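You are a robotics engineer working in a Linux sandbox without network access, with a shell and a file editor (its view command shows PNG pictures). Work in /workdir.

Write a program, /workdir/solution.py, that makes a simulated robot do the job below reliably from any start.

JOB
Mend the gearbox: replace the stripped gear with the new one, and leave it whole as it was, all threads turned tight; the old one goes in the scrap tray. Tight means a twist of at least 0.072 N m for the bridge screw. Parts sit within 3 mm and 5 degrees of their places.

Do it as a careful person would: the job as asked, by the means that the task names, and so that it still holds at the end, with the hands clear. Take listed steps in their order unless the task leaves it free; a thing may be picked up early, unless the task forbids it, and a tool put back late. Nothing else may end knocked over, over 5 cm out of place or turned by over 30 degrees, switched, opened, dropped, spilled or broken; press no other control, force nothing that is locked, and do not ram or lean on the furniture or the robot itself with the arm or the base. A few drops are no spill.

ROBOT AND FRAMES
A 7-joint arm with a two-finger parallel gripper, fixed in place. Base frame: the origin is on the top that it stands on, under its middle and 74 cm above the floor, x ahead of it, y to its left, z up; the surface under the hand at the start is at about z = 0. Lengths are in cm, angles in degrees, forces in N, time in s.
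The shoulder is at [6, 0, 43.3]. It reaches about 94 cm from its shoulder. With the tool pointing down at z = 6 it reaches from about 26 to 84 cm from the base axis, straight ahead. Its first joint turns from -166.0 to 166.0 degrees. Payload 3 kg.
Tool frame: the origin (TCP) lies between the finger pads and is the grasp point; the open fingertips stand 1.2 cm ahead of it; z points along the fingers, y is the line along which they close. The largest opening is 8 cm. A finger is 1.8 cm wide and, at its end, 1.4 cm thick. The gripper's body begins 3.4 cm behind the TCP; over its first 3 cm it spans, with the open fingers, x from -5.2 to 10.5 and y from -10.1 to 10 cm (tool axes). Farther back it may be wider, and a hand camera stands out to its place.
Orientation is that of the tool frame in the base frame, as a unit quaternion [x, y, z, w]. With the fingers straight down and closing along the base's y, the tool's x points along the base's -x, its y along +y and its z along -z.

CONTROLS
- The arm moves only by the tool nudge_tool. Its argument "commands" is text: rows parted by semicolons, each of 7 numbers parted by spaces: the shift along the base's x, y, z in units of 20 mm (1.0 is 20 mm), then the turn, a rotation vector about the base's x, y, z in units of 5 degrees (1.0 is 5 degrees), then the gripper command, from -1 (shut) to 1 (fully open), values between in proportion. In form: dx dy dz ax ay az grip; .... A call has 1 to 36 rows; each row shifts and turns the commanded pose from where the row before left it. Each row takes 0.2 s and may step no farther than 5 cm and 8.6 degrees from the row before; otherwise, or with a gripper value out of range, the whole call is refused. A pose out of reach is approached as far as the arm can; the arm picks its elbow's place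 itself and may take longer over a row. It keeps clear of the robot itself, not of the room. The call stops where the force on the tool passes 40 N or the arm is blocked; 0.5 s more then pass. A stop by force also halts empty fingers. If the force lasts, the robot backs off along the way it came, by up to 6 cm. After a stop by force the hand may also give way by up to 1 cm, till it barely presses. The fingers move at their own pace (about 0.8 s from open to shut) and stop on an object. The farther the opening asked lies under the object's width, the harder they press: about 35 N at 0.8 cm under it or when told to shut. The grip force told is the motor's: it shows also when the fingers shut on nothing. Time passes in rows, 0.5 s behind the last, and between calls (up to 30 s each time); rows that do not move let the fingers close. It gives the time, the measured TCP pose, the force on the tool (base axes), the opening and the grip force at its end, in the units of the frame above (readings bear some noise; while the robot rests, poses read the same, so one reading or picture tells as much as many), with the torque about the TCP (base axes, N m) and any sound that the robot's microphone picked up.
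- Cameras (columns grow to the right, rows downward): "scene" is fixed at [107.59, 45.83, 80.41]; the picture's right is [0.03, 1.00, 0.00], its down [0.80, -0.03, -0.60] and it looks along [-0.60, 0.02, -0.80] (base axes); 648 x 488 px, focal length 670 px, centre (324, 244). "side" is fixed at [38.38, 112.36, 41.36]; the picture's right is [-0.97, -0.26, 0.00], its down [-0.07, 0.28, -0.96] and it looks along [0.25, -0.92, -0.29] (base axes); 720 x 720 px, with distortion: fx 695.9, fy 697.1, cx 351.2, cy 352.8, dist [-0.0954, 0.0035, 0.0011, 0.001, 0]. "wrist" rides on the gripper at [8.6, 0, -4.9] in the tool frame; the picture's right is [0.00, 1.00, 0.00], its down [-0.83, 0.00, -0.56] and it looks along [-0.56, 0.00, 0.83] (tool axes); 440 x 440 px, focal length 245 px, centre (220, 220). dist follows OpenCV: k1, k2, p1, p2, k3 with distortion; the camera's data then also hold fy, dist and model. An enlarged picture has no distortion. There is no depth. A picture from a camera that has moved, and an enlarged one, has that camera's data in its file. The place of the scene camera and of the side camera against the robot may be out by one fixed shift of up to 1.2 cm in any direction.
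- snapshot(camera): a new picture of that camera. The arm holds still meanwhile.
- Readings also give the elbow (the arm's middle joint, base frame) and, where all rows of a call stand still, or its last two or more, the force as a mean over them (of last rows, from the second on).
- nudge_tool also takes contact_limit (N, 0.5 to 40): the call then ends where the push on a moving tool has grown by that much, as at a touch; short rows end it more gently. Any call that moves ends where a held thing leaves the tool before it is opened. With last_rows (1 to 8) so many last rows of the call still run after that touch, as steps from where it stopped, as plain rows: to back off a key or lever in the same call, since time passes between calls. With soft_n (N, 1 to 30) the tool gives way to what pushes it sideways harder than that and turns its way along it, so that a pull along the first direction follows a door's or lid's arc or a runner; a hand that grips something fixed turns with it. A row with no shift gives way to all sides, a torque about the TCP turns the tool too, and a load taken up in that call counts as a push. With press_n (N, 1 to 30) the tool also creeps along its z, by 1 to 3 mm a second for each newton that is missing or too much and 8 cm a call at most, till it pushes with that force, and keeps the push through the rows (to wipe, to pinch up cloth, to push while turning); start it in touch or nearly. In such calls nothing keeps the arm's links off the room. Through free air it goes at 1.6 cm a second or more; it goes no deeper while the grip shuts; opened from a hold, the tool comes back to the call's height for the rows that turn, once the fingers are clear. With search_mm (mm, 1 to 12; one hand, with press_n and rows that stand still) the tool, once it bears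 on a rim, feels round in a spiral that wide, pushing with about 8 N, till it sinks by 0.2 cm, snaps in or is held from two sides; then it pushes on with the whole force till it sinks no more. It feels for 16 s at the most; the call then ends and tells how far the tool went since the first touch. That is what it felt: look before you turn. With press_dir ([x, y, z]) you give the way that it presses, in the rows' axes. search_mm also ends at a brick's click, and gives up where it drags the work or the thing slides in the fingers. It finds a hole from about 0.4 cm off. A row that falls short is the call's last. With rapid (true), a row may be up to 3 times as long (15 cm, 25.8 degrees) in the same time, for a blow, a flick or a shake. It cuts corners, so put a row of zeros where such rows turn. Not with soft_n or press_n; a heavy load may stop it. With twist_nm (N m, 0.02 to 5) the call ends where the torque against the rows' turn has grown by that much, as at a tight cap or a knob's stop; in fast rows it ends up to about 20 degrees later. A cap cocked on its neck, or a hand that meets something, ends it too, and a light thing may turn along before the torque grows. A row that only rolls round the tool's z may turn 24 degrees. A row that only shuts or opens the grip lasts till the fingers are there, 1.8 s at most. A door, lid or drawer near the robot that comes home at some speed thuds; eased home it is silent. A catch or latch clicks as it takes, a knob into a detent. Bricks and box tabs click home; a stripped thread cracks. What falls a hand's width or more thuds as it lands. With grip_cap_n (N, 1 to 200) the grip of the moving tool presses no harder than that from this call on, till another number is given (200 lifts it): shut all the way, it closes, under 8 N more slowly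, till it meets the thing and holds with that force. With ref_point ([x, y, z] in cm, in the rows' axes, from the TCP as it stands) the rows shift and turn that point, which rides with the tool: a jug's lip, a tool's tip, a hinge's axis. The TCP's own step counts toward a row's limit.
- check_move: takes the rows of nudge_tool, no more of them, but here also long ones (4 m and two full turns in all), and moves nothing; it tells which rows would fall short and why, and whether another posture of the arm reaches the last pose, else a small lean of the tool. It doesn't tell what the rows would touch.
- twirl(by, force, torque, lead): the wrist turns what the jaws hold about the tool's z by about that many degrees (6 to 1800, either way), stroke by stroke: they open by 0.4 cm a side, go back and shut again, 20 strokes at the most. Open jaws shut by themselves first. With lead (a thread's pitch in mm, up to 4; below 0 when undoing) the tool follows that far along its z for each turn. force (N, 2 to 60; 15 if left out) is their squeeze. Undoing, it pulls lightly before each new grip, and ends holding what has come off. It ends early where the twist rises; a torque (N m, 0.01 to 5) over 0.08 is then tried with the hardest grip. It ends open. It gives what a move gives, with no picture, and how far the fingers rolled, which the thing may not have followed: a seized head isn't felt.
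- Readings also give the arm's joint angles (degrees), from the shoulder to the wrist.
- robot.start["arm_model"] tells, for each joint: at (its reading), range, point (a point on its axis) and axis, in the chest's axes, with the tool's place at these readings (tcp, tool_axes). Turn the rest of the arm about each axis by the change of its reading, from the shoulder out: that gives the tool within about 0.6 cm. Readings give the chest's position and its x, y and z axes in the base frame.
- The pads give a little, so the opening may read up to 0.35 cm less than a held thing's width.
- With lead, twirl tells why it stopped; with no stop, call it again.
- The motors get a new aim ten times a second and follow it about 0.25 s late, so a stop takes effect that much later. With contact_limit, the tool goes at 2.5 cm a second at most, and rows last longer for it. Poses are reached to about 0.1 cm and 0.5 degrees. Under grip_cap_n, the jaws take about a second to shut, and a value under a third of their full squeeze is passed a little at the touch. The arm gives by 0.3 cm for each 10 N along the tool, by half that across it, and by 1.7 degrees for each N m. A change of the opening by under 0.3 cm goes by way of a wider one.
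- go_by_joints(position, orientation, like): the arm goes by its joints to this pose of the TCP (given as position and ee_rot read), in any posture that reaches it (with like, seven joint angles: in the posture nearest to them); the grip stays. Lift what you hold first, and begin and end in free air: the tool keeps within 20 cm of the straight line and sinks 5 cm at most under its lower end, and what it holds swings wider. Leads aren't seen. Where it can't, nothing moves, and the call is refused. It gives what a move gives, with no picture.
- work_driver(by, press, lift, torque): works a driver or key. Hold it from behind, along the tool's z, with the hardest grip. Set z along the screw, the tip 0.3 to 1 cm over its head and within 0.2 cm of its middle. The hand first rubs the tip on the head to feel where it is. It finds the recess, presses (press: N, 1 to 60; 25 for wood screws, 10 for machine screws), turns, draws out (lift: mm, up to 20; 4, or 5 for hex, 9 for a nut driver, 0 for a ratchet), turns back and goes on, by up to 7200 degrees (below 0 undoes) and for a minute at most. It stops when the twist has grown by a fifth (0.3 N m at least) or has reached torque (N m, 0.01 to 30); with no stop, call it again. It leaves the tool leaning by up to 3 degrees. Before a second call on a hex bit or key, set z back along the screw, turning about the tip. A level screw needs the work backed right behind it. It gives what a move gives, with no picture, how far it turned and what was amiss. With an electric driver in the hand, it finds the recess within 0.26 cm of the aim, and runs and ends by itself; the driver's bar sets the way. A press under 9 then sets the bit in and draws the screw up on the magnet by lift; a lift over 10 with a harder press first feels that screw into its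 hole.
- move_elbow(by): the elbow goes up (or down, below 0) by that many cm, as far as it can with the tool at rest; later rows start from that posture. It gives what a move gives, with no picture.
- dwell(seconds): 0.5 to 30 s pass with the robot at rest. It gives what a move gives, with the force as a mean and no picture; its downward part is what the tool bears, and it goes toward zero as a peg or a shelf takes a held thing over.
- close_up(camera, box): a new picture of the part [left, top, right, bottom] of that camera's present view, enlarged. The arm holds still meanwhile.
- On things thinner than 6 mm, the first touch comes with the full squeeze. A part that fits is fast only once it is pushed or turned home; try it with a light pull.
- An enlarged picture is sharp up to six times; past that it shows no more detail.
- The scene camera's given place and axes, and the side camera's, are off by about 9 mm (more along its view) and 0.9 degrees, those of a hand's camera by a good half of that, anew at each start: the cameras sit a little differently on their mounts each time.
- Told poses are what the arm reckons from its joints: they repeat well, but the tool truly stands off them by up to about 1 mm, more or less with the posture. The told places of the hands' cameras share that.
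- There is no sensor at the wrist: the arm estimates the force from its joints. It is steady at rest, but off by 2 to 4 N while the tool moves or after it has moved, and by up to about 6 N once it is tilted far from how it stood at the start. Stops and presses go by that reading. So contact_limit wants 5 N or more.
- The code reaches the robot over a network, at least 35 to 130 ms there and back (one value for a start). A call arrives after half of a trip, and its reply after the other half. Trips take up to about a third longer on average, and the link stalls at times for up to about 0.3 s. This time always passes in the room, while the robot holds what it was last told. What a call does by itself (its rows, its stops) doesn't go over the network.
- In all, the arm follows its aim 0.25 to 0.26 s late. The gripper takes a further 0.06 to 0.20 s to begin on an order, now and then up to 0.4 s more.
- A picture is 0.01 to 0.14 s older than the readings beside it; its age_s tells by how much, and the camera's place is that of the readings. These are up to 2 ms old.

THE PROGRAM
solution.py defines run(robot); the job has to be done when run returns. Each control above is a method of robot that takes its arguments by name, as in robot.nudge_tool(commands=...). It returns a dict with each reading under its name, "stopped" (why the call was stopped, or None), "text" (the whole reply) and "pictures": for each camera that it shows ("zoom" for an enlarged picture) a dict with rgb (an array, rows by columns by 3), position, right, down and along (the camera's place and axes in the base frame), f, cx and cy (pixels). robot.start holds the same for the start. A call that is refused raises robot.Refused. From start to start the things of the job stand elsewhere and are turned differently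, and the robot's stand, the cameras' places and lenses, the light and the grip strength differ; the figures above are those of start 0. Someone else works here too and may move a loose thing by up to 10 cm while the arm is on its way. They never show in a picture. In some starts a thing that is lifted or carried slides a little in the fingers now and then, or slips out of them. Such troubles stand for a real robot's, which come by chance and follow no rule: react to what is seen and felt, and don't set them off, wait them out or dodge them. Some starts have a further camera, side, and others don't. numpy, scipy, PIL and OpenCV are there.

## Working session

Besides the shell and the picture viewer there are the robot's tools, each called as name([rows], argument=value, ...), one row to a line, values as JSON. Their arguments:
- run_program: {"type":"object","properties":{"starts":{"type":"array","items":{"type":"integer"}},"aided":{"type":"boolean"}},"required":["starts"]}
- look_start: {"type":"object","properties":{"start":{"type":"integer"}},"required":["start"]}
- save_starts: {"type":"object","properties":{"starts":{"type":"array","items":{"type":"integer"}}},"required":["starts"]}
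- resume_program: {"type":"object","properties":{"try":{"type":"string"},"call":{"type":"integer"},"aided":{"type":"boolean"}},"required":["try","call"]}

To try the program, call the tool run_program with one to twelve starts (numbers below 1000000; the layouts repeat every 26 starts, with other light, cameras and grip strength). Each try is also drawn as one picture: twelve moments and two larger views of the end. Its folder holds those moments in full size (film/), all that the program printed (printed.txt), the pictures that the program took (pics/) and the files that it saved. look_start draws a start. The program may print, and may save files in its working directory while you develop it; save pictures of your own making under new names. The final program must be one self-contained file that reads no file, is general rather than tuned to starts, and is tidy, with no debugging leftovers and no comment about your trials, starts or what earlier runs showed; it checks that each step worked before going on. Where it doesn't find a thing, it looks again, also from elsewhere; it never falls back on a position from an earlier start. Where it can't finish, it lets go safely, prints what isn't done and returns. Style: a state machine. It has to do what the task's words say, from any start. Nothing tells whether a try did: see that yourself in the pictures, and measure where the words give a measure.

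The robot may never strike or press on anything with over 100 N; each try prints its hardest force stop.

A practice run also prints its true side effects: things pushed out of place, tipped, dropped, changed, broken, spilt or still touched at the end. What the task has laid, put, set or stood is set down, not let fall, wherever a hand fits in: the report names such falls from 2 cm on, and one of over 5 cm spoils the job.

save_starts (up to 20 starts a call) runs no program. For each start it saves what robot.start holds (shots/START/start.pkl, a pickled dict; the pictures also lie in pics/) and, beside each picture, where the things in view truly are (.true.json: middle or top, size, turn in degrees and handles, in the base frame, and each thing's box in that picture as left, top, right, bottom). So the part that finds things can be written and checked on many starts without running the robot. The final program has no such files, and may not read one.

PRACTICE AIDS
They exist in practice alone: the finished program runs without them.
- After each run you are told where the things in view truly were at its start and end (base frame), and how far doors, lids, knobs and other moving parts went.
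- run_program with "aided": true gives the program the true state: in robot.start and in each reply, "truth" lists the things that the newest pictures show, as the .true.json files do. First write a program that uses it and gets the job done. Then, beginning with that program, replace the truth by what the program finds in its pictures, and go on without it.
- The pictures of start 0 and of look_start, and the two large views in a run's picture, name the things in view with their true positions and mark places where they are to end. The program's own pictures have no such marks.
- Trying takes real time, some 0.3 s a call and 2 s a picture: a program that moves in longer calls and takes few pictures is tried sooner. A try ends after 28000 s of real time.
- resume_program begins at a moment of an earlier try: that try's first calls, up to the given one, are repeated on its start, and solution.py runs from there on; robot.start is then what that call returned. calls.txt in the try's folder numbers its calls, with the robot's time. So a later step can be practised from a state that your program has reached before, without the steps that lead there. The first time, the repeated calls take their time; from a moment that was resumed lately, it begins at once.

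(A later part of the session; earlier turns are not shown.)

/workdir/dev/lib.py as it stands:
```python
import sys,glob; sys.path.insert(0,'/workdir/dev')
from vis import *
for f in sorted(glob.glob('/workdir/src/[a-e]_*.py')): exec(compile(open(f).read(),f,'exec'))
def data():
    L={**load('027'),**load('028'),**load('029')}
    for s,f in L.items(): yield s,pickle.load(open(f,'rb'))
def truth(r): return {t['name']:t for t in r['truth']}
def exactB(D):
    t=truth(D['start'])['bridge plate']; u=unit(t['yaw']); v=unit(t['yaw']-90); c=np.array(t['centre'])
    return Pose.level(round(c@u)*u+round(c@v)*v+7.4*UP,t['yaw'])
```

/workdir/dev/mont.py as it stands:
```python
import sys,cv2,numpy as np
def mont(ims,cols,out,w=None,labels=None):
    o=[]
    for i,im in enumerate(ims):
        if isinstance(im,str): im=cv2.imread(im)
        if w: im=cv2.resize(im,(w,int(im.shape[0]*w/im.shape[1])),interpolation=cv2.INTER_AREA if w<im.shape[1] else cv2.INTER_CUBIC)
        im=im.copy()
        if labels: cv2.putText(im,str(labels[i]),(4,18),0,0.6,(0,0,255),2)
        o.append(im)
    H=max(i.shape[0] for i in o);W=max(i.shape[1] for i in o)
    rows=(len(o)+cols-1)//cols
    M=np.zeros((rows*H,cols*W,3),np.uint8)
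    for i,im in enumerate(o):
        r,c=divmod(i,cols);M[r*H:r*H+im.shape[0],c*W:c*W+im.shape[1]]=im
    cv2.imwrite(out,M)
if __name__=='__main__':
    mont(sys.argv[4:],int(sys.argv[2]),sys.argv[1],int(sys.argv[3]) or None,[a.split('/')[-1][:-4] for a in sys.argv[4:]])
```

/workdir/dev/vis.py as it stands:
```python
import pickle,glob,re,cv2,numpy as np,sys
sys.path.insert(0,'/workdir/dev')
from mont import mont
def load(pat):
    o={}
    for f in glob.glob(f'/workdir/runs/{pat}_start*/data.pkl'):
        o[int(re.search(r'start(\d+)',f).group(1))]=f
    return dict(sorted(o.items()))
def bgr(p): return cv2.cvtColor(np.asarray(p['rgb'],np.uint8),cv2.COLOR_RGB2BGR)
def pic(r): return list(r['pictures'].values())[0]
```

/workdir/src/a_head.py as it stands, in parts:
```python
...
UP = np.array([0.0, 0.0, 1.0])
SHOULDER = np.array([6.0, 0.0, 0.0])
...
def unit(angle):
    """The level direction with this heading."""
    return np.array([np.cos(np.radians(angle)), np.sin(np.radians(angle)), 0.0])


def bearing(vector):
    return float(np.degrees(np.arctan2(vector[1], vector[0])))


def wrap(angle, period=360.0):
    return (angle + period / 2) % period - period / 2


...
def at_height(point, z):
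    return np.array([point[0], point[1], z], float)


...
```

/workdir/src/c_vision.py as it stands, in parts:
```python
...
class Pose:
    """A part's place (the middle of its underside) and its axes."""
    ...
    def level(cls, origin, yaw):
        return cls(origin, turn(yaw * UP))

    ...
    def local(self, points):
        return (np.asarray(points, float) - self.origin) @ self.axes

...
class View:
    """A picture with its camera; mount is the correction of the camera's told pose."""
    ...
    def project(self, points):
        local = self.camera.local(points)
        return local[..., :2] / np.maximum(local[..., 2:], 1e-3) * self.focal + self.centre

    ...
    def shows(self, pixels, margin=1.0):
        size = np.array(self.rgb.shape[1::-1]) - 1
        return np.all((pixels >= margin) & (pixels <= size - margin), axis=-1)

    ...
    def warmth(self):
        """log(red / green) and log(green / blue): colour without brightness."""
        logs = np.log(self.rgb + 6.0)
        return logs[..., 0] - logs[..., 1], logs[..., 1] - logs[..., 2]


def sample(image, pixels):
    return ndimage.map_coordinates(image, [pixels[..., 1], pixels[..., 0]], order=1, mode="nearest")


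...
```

View /workdir/dev/m1.png

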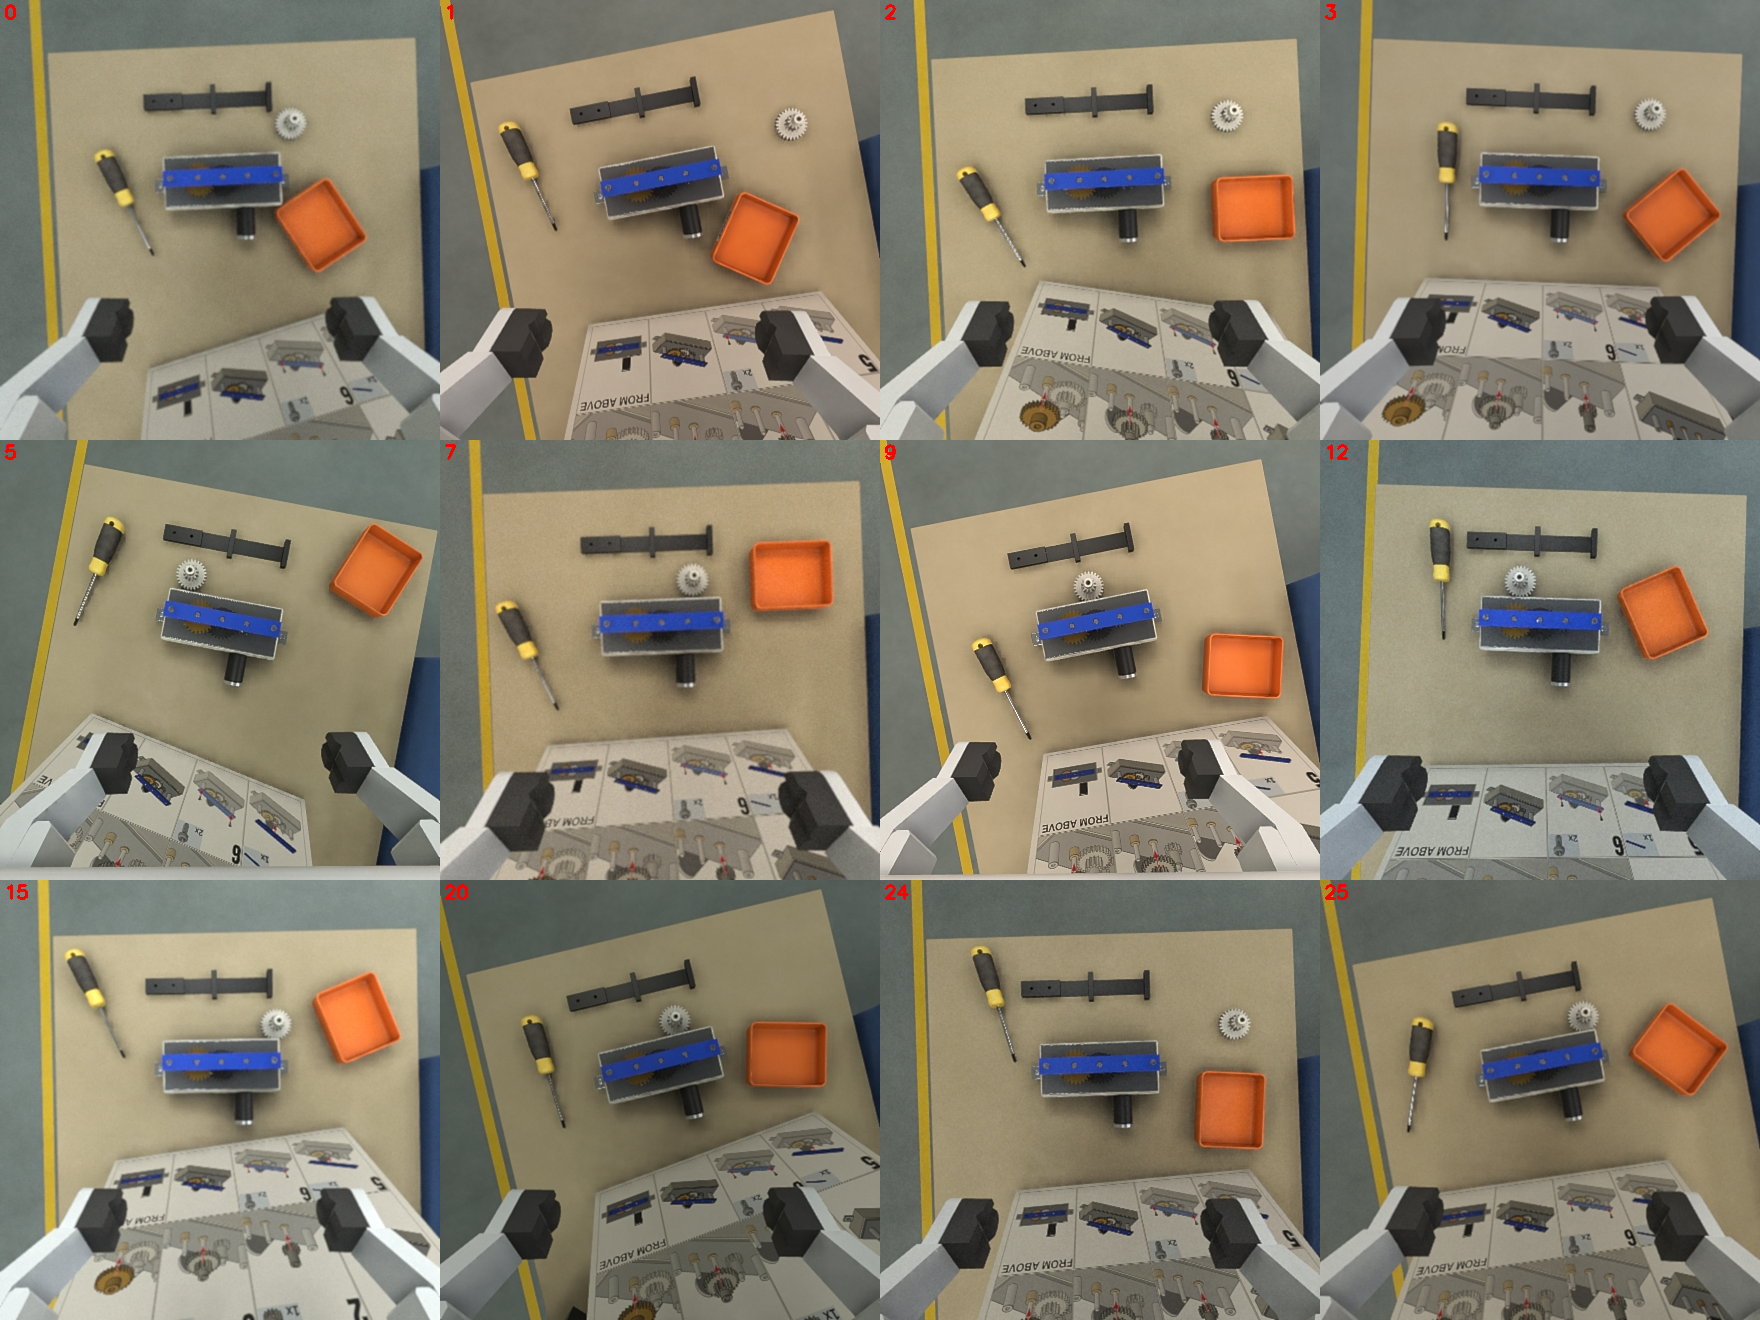

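```bash
cd /workdir && cat > src/d_table.py <<'E'
# ---------------------------------------------------------------- the table

class TableMap:
    """The table round the gearbox as one view shows it, cell by cell along u and v."""

    CELL = 0.25
    U = np.arange(-38.0, 38.0, CELL)
    V = np.arange(-32.0, 30.0, CELL)

    def __init__(self, view, gearbox):
        self.view = view
        flat = np.stack(np.meshgrid(self.U, self.V, indexing="ij"), -1)
        self.points = gearbox(np.concatenate([flat, np.zeros_like(flat[..., :1])], -1))
        pixels = view.project(self.points)
        self.seen = view.shows(pixels)
        looks = np.stack([*view.warmth(), np.log(view.rgb.mean(-1) + 6.0)], -1)
        near = self.seen & (np.abs(flat[..., 0]) < 26) & (np.abs(flat[..., 1]) < 19)
        cells = np.column_stack([sample(looks[..., k], pixels[near]) for k in range(3)])
        table = np.median(cells, axis=0)
        table = np.median(cells[np.abs(cells[:, 1] - table[1]) < 0.08], axis=0)
        self.looks = cv2.GaussianBlur(looks - table.astype(np.float32), (0, 0), 0.8)

    def colours(self, z):
        """Redness, yellowness and brightness against the table's, of what lies at height z."""
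        pixels = self.view.project(self.points + z * UP)
        return [sample(self.looks[..., k], pixels) for k in range(3)]

    def clearance(self):
        """Each cell's distance from anything that is not bare table."""
        red, yellow, bright = self.colours(0.0)
        bare = self.seen & (np.abs(red) < 0.08) & (np.abs(yellow) < 0.11) & (np.abs(bright + 0.15) < 0.5)
        specks = ~bare & ~ndimage.binary_opening(~bare, np.ones((2, 2)))
        return ndimage.distance_transform_edt(np.pad(bare | specks, 1))[1:-1, 1:-1] * self.CELL
E
cat > dev/t5.py <<'E'
from lib import *
import pickle
M=pickle.load(open('dev/mounts.pkl','rb'))
ims=[];lab=[]
for s,D in data():
    B=exactB(D); G=Pose(at_height(B.origin,0),np.column_stack([unit(B.yaw),unit(B.yaw-90),UP]))
    v=View(pic(D['survey']),M[s]); m=TableMap(v,G)
    c=m.clearance()
    T=truth(D['start']); N=G.local(T['new gear']['centre']); Tr=G.local(T['scrap tray']['centre'])
    def at(P,z,r0,r1):
        col=m.colours(z); d=np.hypot(m.U[:,None]-P[0],m.V[None]-P[1]); k=(d>=r0)&(d<=r1)
        return np.round([np.percentile(x[k],[15,85]) for x in col],2).tolist()
    if s%3==0: print(s,'new',at(N,0.8,0,2.3),'tray',at(Tr,1.4,0,5),'brass',at((3.8,1.8),6.1,0,0.4))
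    ims.append(cv2.applyColorMap((np.clip(c/8,0,1)*255).astype(np.uint8).T[::-1,::-1],cv2.COLORMAP_TURBO)); lab.append(s)
mont(ims,6,'dev/m1.png',300,lab)
E
python3 dev/t5.py
```

```text
0 new [[-0.06, -0.06], [-0.15, -0.13], [-0.04, 0.26]] tray [[0.58, 0.62], [0.44, 0.54], [-0.22, -0.1]] brass [[-0.1, 0.11], [-0.66, 0.19], [-0.65, -0.43]]Traceback (most recent call last):
  File "/workdir/dev/t5.py", line 9, in <module>
    T=truth(D['start']); N=G.local(T['new gear']['centre']); Tr=G.local(T['scrap tray']['centre'])
                                                                        ~^^^^^^^^^^^^^^
KeyError: 'scrap tray'
```

View /workdir/dev/m1.png

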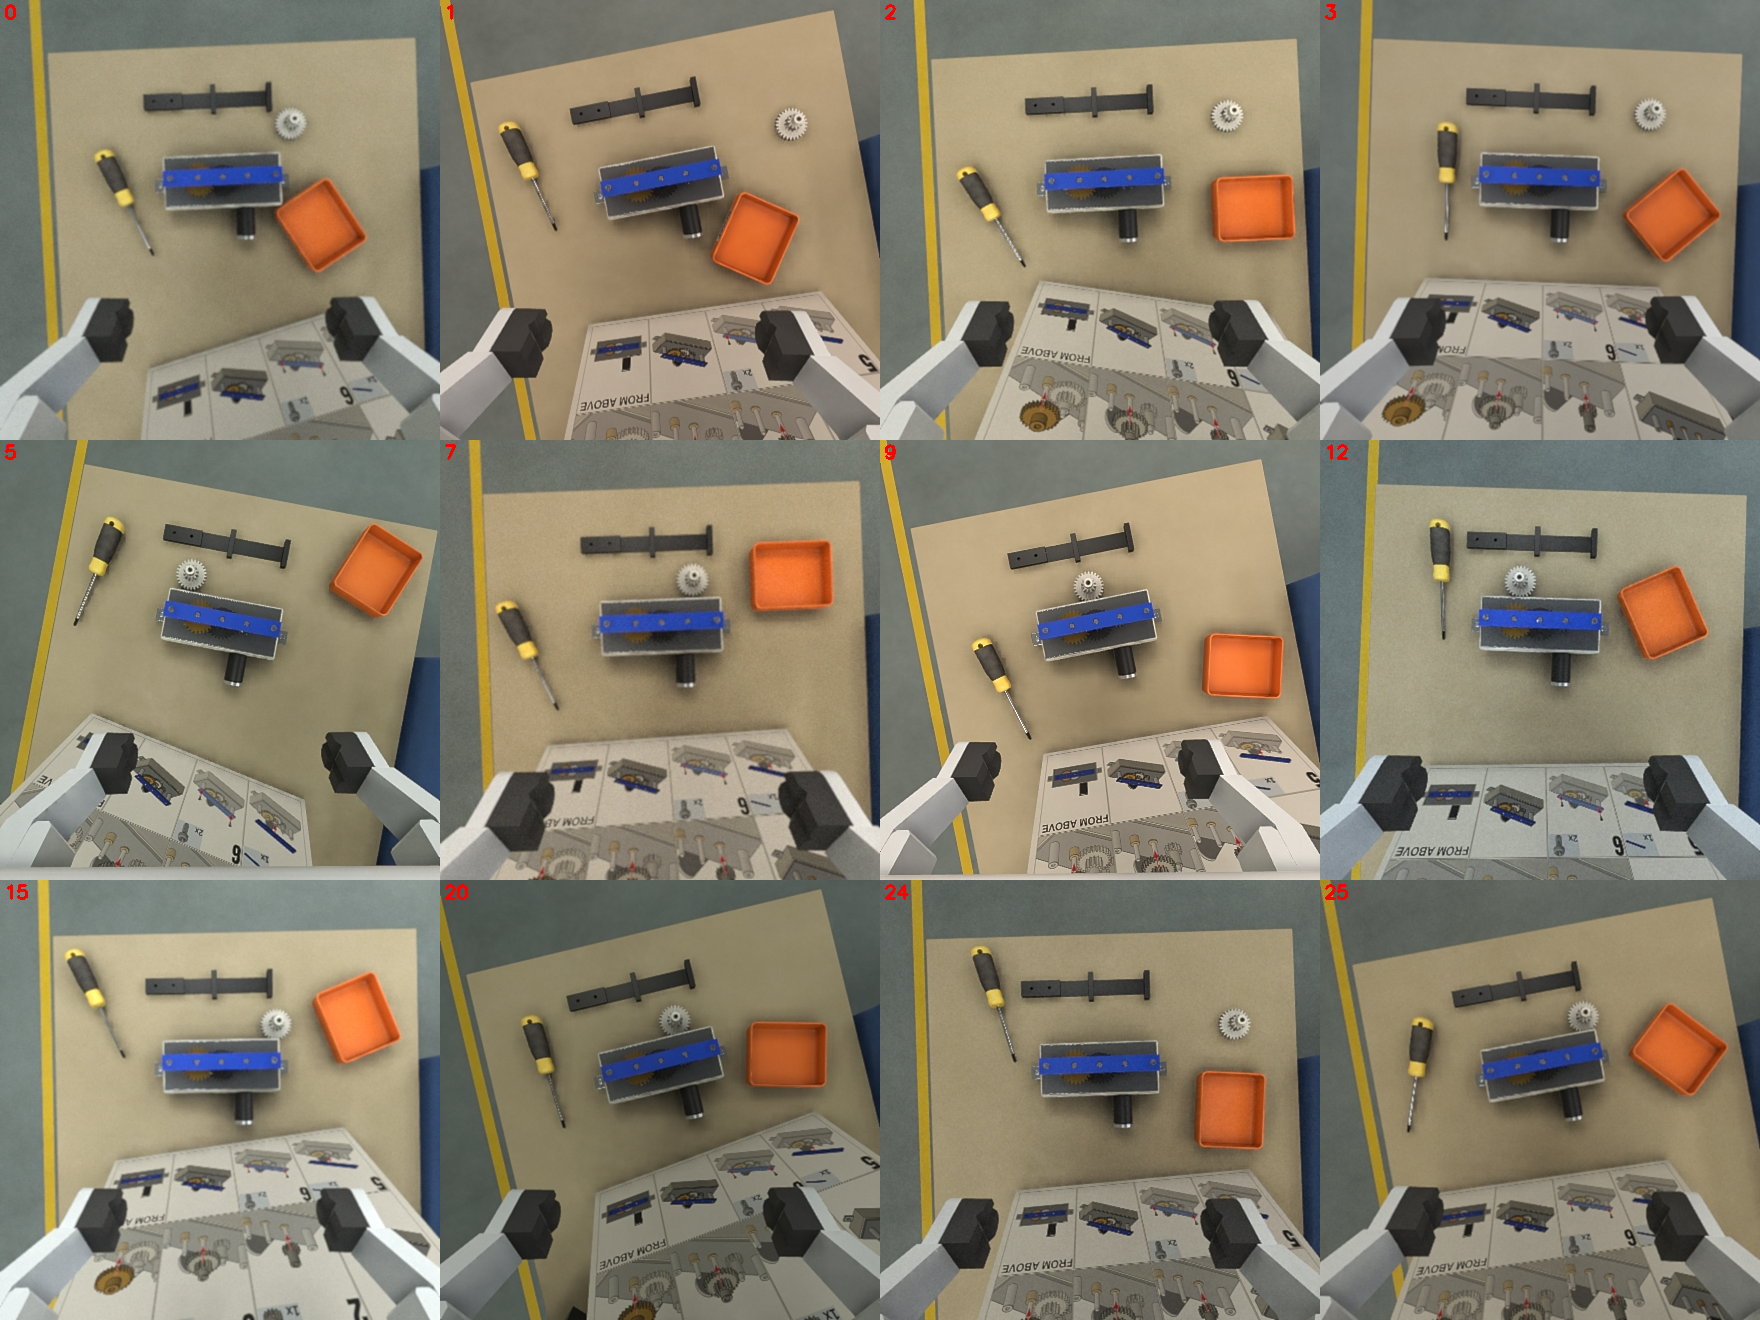

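```bash
cd /workdir && sed -i 's/    V = np.arange(-32.0, 30.0, CELL)/    V = np.arange(-30.0, 32.0, CELL)/' src/d_table.py && cat >> dev/lib.py <<'E'

def alltruth(D):
    T={}
    for k in ('scene','survey','start'): T.update(truth(D[k]))
    return T
M=pickle.load(open('/workdir/dev/mounts.pkl','rb'))
def box(D):
    B=exactB(D); return Pose.level(at_height(B.origin,0),B.yaw)
E
cat > dev/t5.py <<'E'
from lib import *
ims=[];lab=[]
for s,D in data():
    G=box(D)
    v=View(pic(D['survey']),M[s]); m=TableMap(v,G)
    c=m.clearance()
    T=alltruth(D); N=G.local(T['new gear']['centre']); Tr=G.local(T['scrap tray']['centre'])
    def at(P,z,r0,r1):
        col=m.colours(z); d=np.hypot(m.U[:,None]-P[0],m.V[None]-P[1]); k=(d>=r0)&(d<=r1)
        return [[round(float(y),2) for y in np.percentile(x[k],[15,85])] for x in col]
    if s%3==0: print(s,'new',at(N,0.8,0,2.3),'tray',at(Tr,1.4,0,5),'brass',at((3.8,1.9),6.1,0,0.4))
    ims.append(cv2.applyColorMap((np.clip(c/8,0,1)*255).astype(np.uint8).T[:,::-1],cv2.COLORMAP_TURBO)); lab.append(s)
mont(ims,6,'dev/m1.png',250,lab)
E
python3 dev/t5.py
```

```text
0 new [[-0.06, -0.06], [-0.15, -0.13], [-0.04, 0.26]] tray [[0.58, 0.62], [0.44, 0.54], [-0.22, -0.1]] brass [[0.13, 0.14], [0.44, 0.51], [-0.86, -0.78]]
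3 new [[-0.06, -0.05], [-0.15, -0.13], [-0.05, 0.29]] tray [[0.59, 0.63], [0.43, 0.55], [-0.24, -0.11]] brass [[0.12, 0.14], [0.4, 0.53], [-0.78, -0.7]]Traceback (most recent call last):
  File "/workdir/dev/t5.py", line 7, in <module>
    T=alltruth(D); N=G.local(T['new gear']['centre']); Tr=G.local(T['scrap tray']['centre'])
                                                                  ~^^^^^^^^^^^^^^
KeyError: 'scrap tray'
```

```bash
cd /workdir && python3 - <<'E'
import sys; sys.path.insert(0,'dev')
from lib import *
for s,D in data():
    T=alltruth(D)
    if 'scrap tray' not in T: print(s,[k for k in T if 'scrap' in k or 'tray' in k])
E
cat >> dev/lib.py <<'E'
def trayc(T):
    t=T.get('scrap tray') or T.get('scrap'); return at_height(t.get('centre') or t.get('top'),0),t['yaw']
E
sed -i "s/Tr=G.local(T\['scrap tray'\]\['centre'\])/Tr=G.local(trayc(T)[0])/" dev/t5.py; python3 dev/t5.py
```

```text
5 ['scrap']
7 ['scrap']
15 ['scrap']
16 ['scrap']
17 ['scrap']
21 ['scrap']
23 ['scrap']
0 new [[-0.06, -0.06], [-0.15, -0.13], [-0.04, 0.26]] tray [[0.58, 0.62], [0.44, 0.54], [-0.22, -0.1]] brass [[0.13, 0.14], [0.44, 0.51], [-0.86, -0.78]]
3 new [[-0.06, -0.05], [-0.15, -0.13], [-0.05, 0.29]] tray [[0.59, 0.63], [0.43, 0.55], [-0.24, -0.11]] brass [[0.12, 0.14], [0.4, 0.53], [-0.78, -0.7]]
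6 new [[-0.06, -0.06], [-0.15, -0.13], [-0.05, 0.29]] tray [[0.59, 0.63], [0.41, 0.51], [-0.17, -0.04]] brass [[0.12, 0.13], [0.47, 0.52], [-0.83, -0.74]]
9 new [[-0.06, -0.06], [-0.15, -0.13], [-0.28, 0.27]] tray [[0.54, 0.62], [0.41, 0.54], [-0.17, -0.02]] brass [[0.13, 0.14], [0.48, 0.53], [-0.96, -0.91]]
12 new [[-0.07, -0.06], [-0.15, -0.14], [-0.18, 0.28]] tray [[0.58, 0.62], [0.47, 0.56], [-0.18, -0.05]] brass [[0.12, 0.14], [0.37, 0.49], [-0.7, -0.67]]
15 new [[-0.06, -0.06], [-0.15, -0.14], [-0.09, 0.27]] tray [[0.51, 0.62], [0.42, 0.53], [-0.13, -0.03]] brass [[0.12, 0.13], [0.45, 0.5], [-0.8, -0.73]]
18 new [[-0.07, -0.05], [-0.15, -0.13], [-0.2, 0.26]] tray [[0.53, 0.62], [0.43, 0.54], [-0.12, -0.02]] brass [[0.12, 0.13], [0.48, 0.54], [-0.82, -0.75]]
21 new [[-0.06, -0.05], [-0.15, -0.13], [-0.04, 0.28]] tray [[0.56, 0.61], [0.47, 0.53], [-0.12, -0.0]] brass [[0.14, 0.15], [0.44, 0.51], [-0.85, -0.8]]
24 new [[-0.07, -0.05], [-0.16, -0.13], [-0.04, 0.27]] tray [[0.56, 0.63], [0.35, 0.53], [-0.17, -0.04]] brass [[0.12, 0.14], [0.48, 0.52], [-0.82, -0.75]]
```

View /workdir/dev/m1.png

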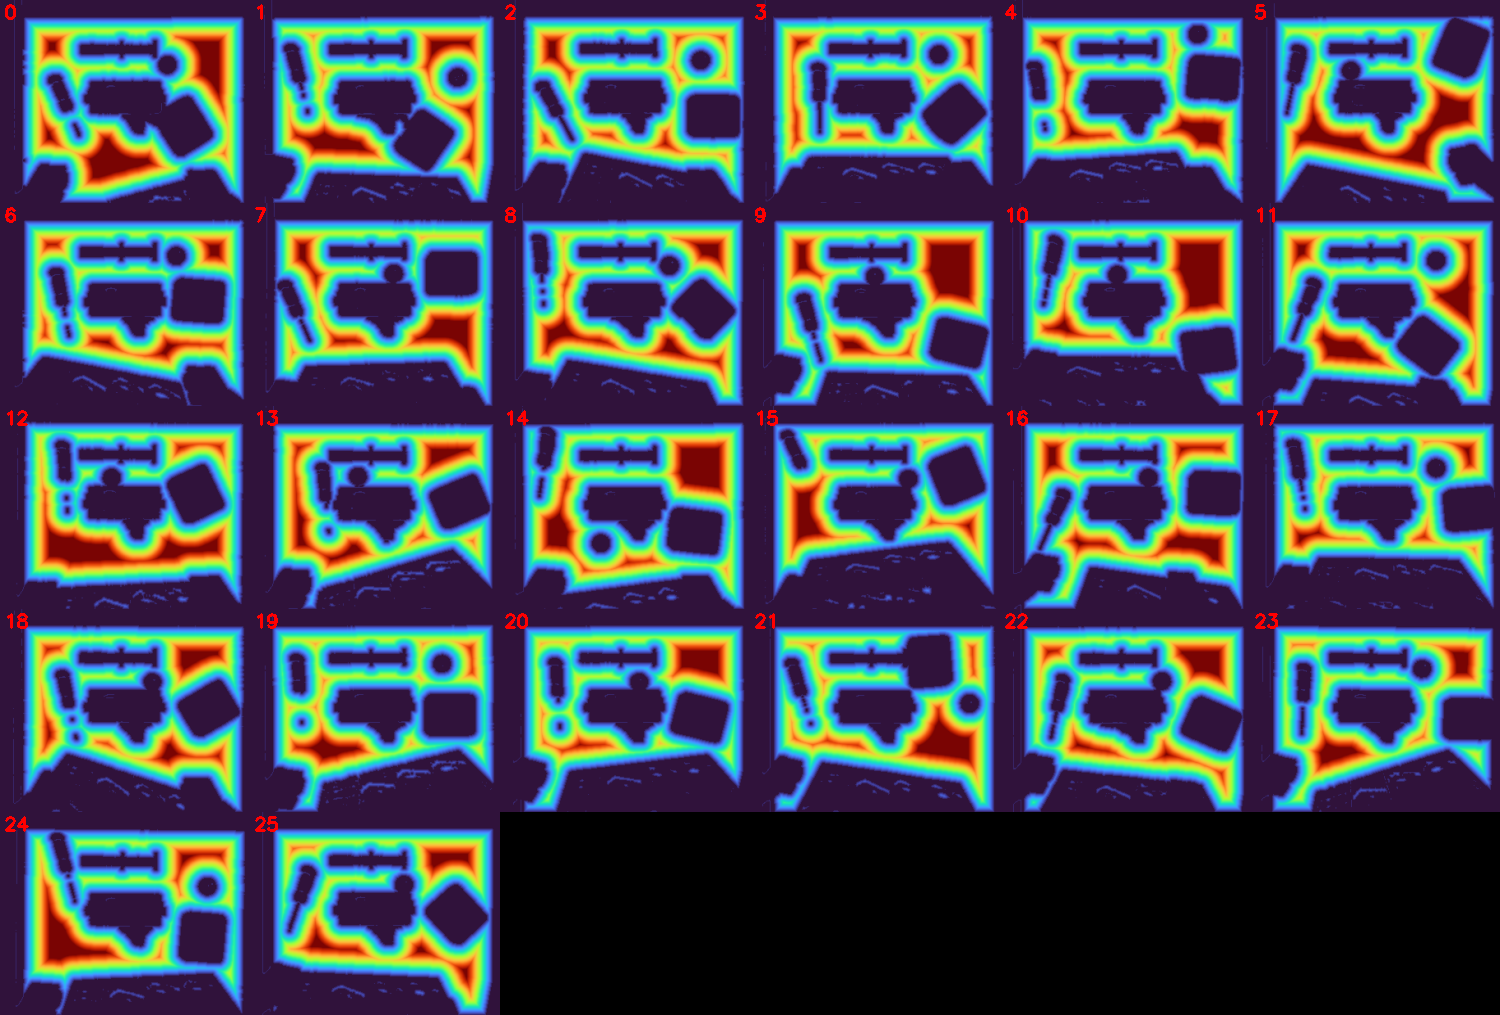

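```bash
cd /workdir && python3 - <<'E'
import sys; sys.path.insert(0,'dev')
from lib import *
ims=[];lab=[]
for s,D in data():
    G=box(D);T=alltruth(D); N=np.array(T['new gear']['centre']); Tr=trayc(T)[0]
    r=lambda P:round(float(np.hypot(*(P-SHOULDER)[:2])))
    print(s,'box',r(G.origin),round(wrap(bearing(G.origin-SHOULDER)-G.yaw+90)),'new',G.local(N)[:2].round(0),r(N),'tray',G.local(Tr)[:2].round(0),r(Tr),end=' | ' if s%2==0 else '\n')
    if s in (0,1,5,7,9,12,20,25): ims.append(bgr(pic(D['new'])));lab.append(s)
mont(ims,4,'dev/m1.png',300,lab)
E
```

```text
0 box 70 -2 new [-13. -10.] 81 tray [-17.   8.] 64 | 1 box 66 -11 new [-25.  -6.] 80 tray [-14.  12.] 59
2 box 60 -3 new [-23. -11.] 75 tray [-26.   6.] 61 | 3 box 55 2 new [-19. -13.] 70 tray [-23.   5.] 54
4 box 60 -3 new [-22. -19.] 83 tray [-26.  -6.] 71 | 5 box 66 11 new [ 7. -8.] 75 tray [-25. -14.] 80
6 box 60 -3 new [-15. -14.] 76 tray [-21.   0.] 64 | 7 box 70 -2 new [-6. -8.] 78 tray [-22.  -8.] 82
8 box 70 -6 new [-14. -11.] 83 tray [-23.   3.] 74 | 9 box 71 -10 new [-0. -8.] 78 tray [-24.  12.] 69
10 box 55 -8 new [ 2. -8.] 63 tray [-24.  15.] 51 | 11 box 66 -11 new [-18. -12.] 83 tray [-16.  13.] 59
12 box 70 2 new [ 4. -8.] 78 tray [-21.  -3.] 75 | 13 box 70 -2 new [ 5. -9.] 78 tray [-25.  -1.] 76
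14 box 65 -2 new [ 7. 12.] 53 tray [-20.   8.] 61 | 15 box 64 -1 new [-10.  -8.] 72 tray [-24.  -8.] 76
16 box 65 -7 new [-7. -8.] 74 tray [-26.  -3.] 76 | 17 box 65 -2 new [-18. -11.] 79 tray [-28.   2.] 70
18 box 70 -2 new [-8. -8.] 78 tray [-24.   0.] 74 | 19 box 55 -8 new [-20. -13.] 73 tray [-22.   3.] 60
20 box 56 -13 new [-4. -7.] 65 tray [-22.   3.] 62 | 21 box 61 -12 new [-28.  -1.] 73 tray [-16. -13.] 78
22 box 71 -10 new [-11.  -8.] 81 tray [-25.   5.] 75 | 23 box 61 -12 new [-14. -12.] 77 tray [-28.   3.] 70
24 box 70 -2 new [-25.  -7.] 82 tray [-22.   8.] 67 | 25 box 61 -12 new [-9. -8.] 71 tray [-24.   1.] 69
```

View /workdir/dev/m1.png

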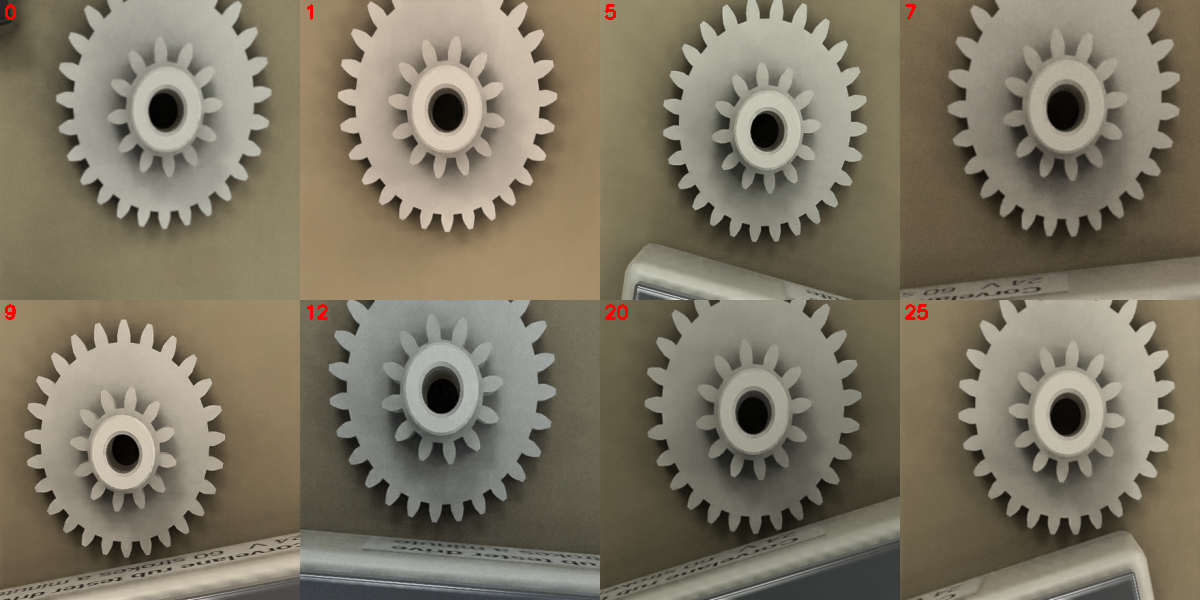

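```bash
cd /workdir && ls runs/025_start0/film runs/025_start0/pics runs/023_start0/pics runs/026_start0/pics | tr '\n' ' '; python3 - <<'E'
import cv2,sys
sys.path.insert(0,'dev')
from mont import mont
a=cv2.imread('start0/pics/000_side.png'); print(a.shape)
import json,numpy as np
c=json.load(open('start0/pics/000_side.json')); print({k:v for k,v in c.items() if k!='true'})
mont([a[200:480,200:520]],1,'dev/m1.png',800)
E
```

```text
runs/023_start0/pics: 085_zoom.json 085_zoom.png 096_zoom.json 096_zoom.png 098_zoom.json 098_zoom.png 104_zoom.json 104_zoom.png 109_zoom.json 109_zoom.png 115_zoom.json 115_zoom.png 117_zoom.json 117_zoom.png 124_zoom.json 124_zoom.png 129_zoom.json 129_zoom.png 134_zoom.json 134_zoom.png  runs/025_start0/film: 00_464s.png 01_464s.png 02_464s.png 03_464s.png 04_464s.png 05_464s.png 06_487s.png 07_487s.png 08_487s.png 09_487s.png 10_487s.png 11_487s.png  runs/025_start0/pics: 137_zoom.json 137_zoom.png 150_zoom.json 150_zoom.png 155_zoom.json 155_zoom.png 157_zoom.json 157_zoom.png 158_zoom.json 158_zoom.png 160_zoom.json 160_zoom.png 162_zoom.json 162_zoom.png 165_zoom.json 165_zoom.png 168_zoom.json 168_zoom.png  runs/026_start0/pics: 169_zoom.json 169_zoom.png 187_zoom.json 187_zoom.png 188_zoom.json 188_zoom.png 191_zoom.json 191_zoom.png 195_zoom.json 195_zoom.png 207_zoom.json 207_zoom.png 210_zoom.json 210_zoom.png 213_zoom.json 213_zoom.png 224_zoom.json 224_zoom.png 226_zoom.json 226_zoom.png 229_zoom.json 229_zoom.png (720, 720, 3)
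{'position': [38.38, 112.36, 41.36], 'right': [-0.9651, -0.262, 0.0], 'down': [-0.0748, 0.2755, -0.9584], 'along': [0.2511, -0.9249, -0.2855], 'f': 695.9, 'cx': 351.2, 'cy': 352.8, 'fy': 697.1, 'dist': [-0.0954, 0.0035, 0.0011, 0.001, 0], 'model': 'radial', 'age_s': 0.098}
```

View /workdir/dev/m1.png

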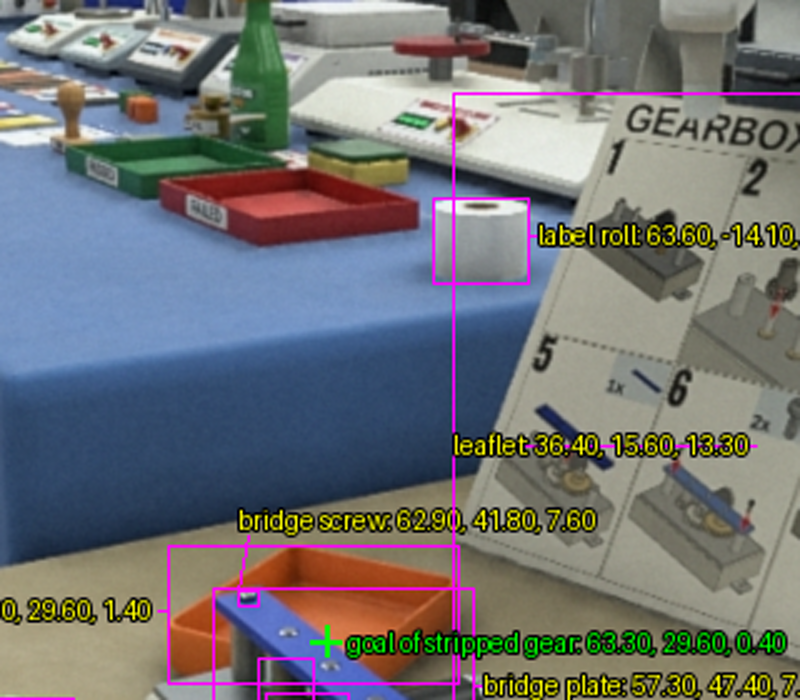

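```bash
cd /workdir && python3 - <<'E'
import cv2,sys
sys.path.insert(0,'dev')
from mont import mont
a=cv2.imread('start0/pics/000_side.png')
b=cv2.imread('runs/025_start0/film/11_487s.png'); print(b.shape)
mont([a[60:280,340:600],b],2,'dev/m1.png',640)
E
```

```text
(400, 640, 3)
```

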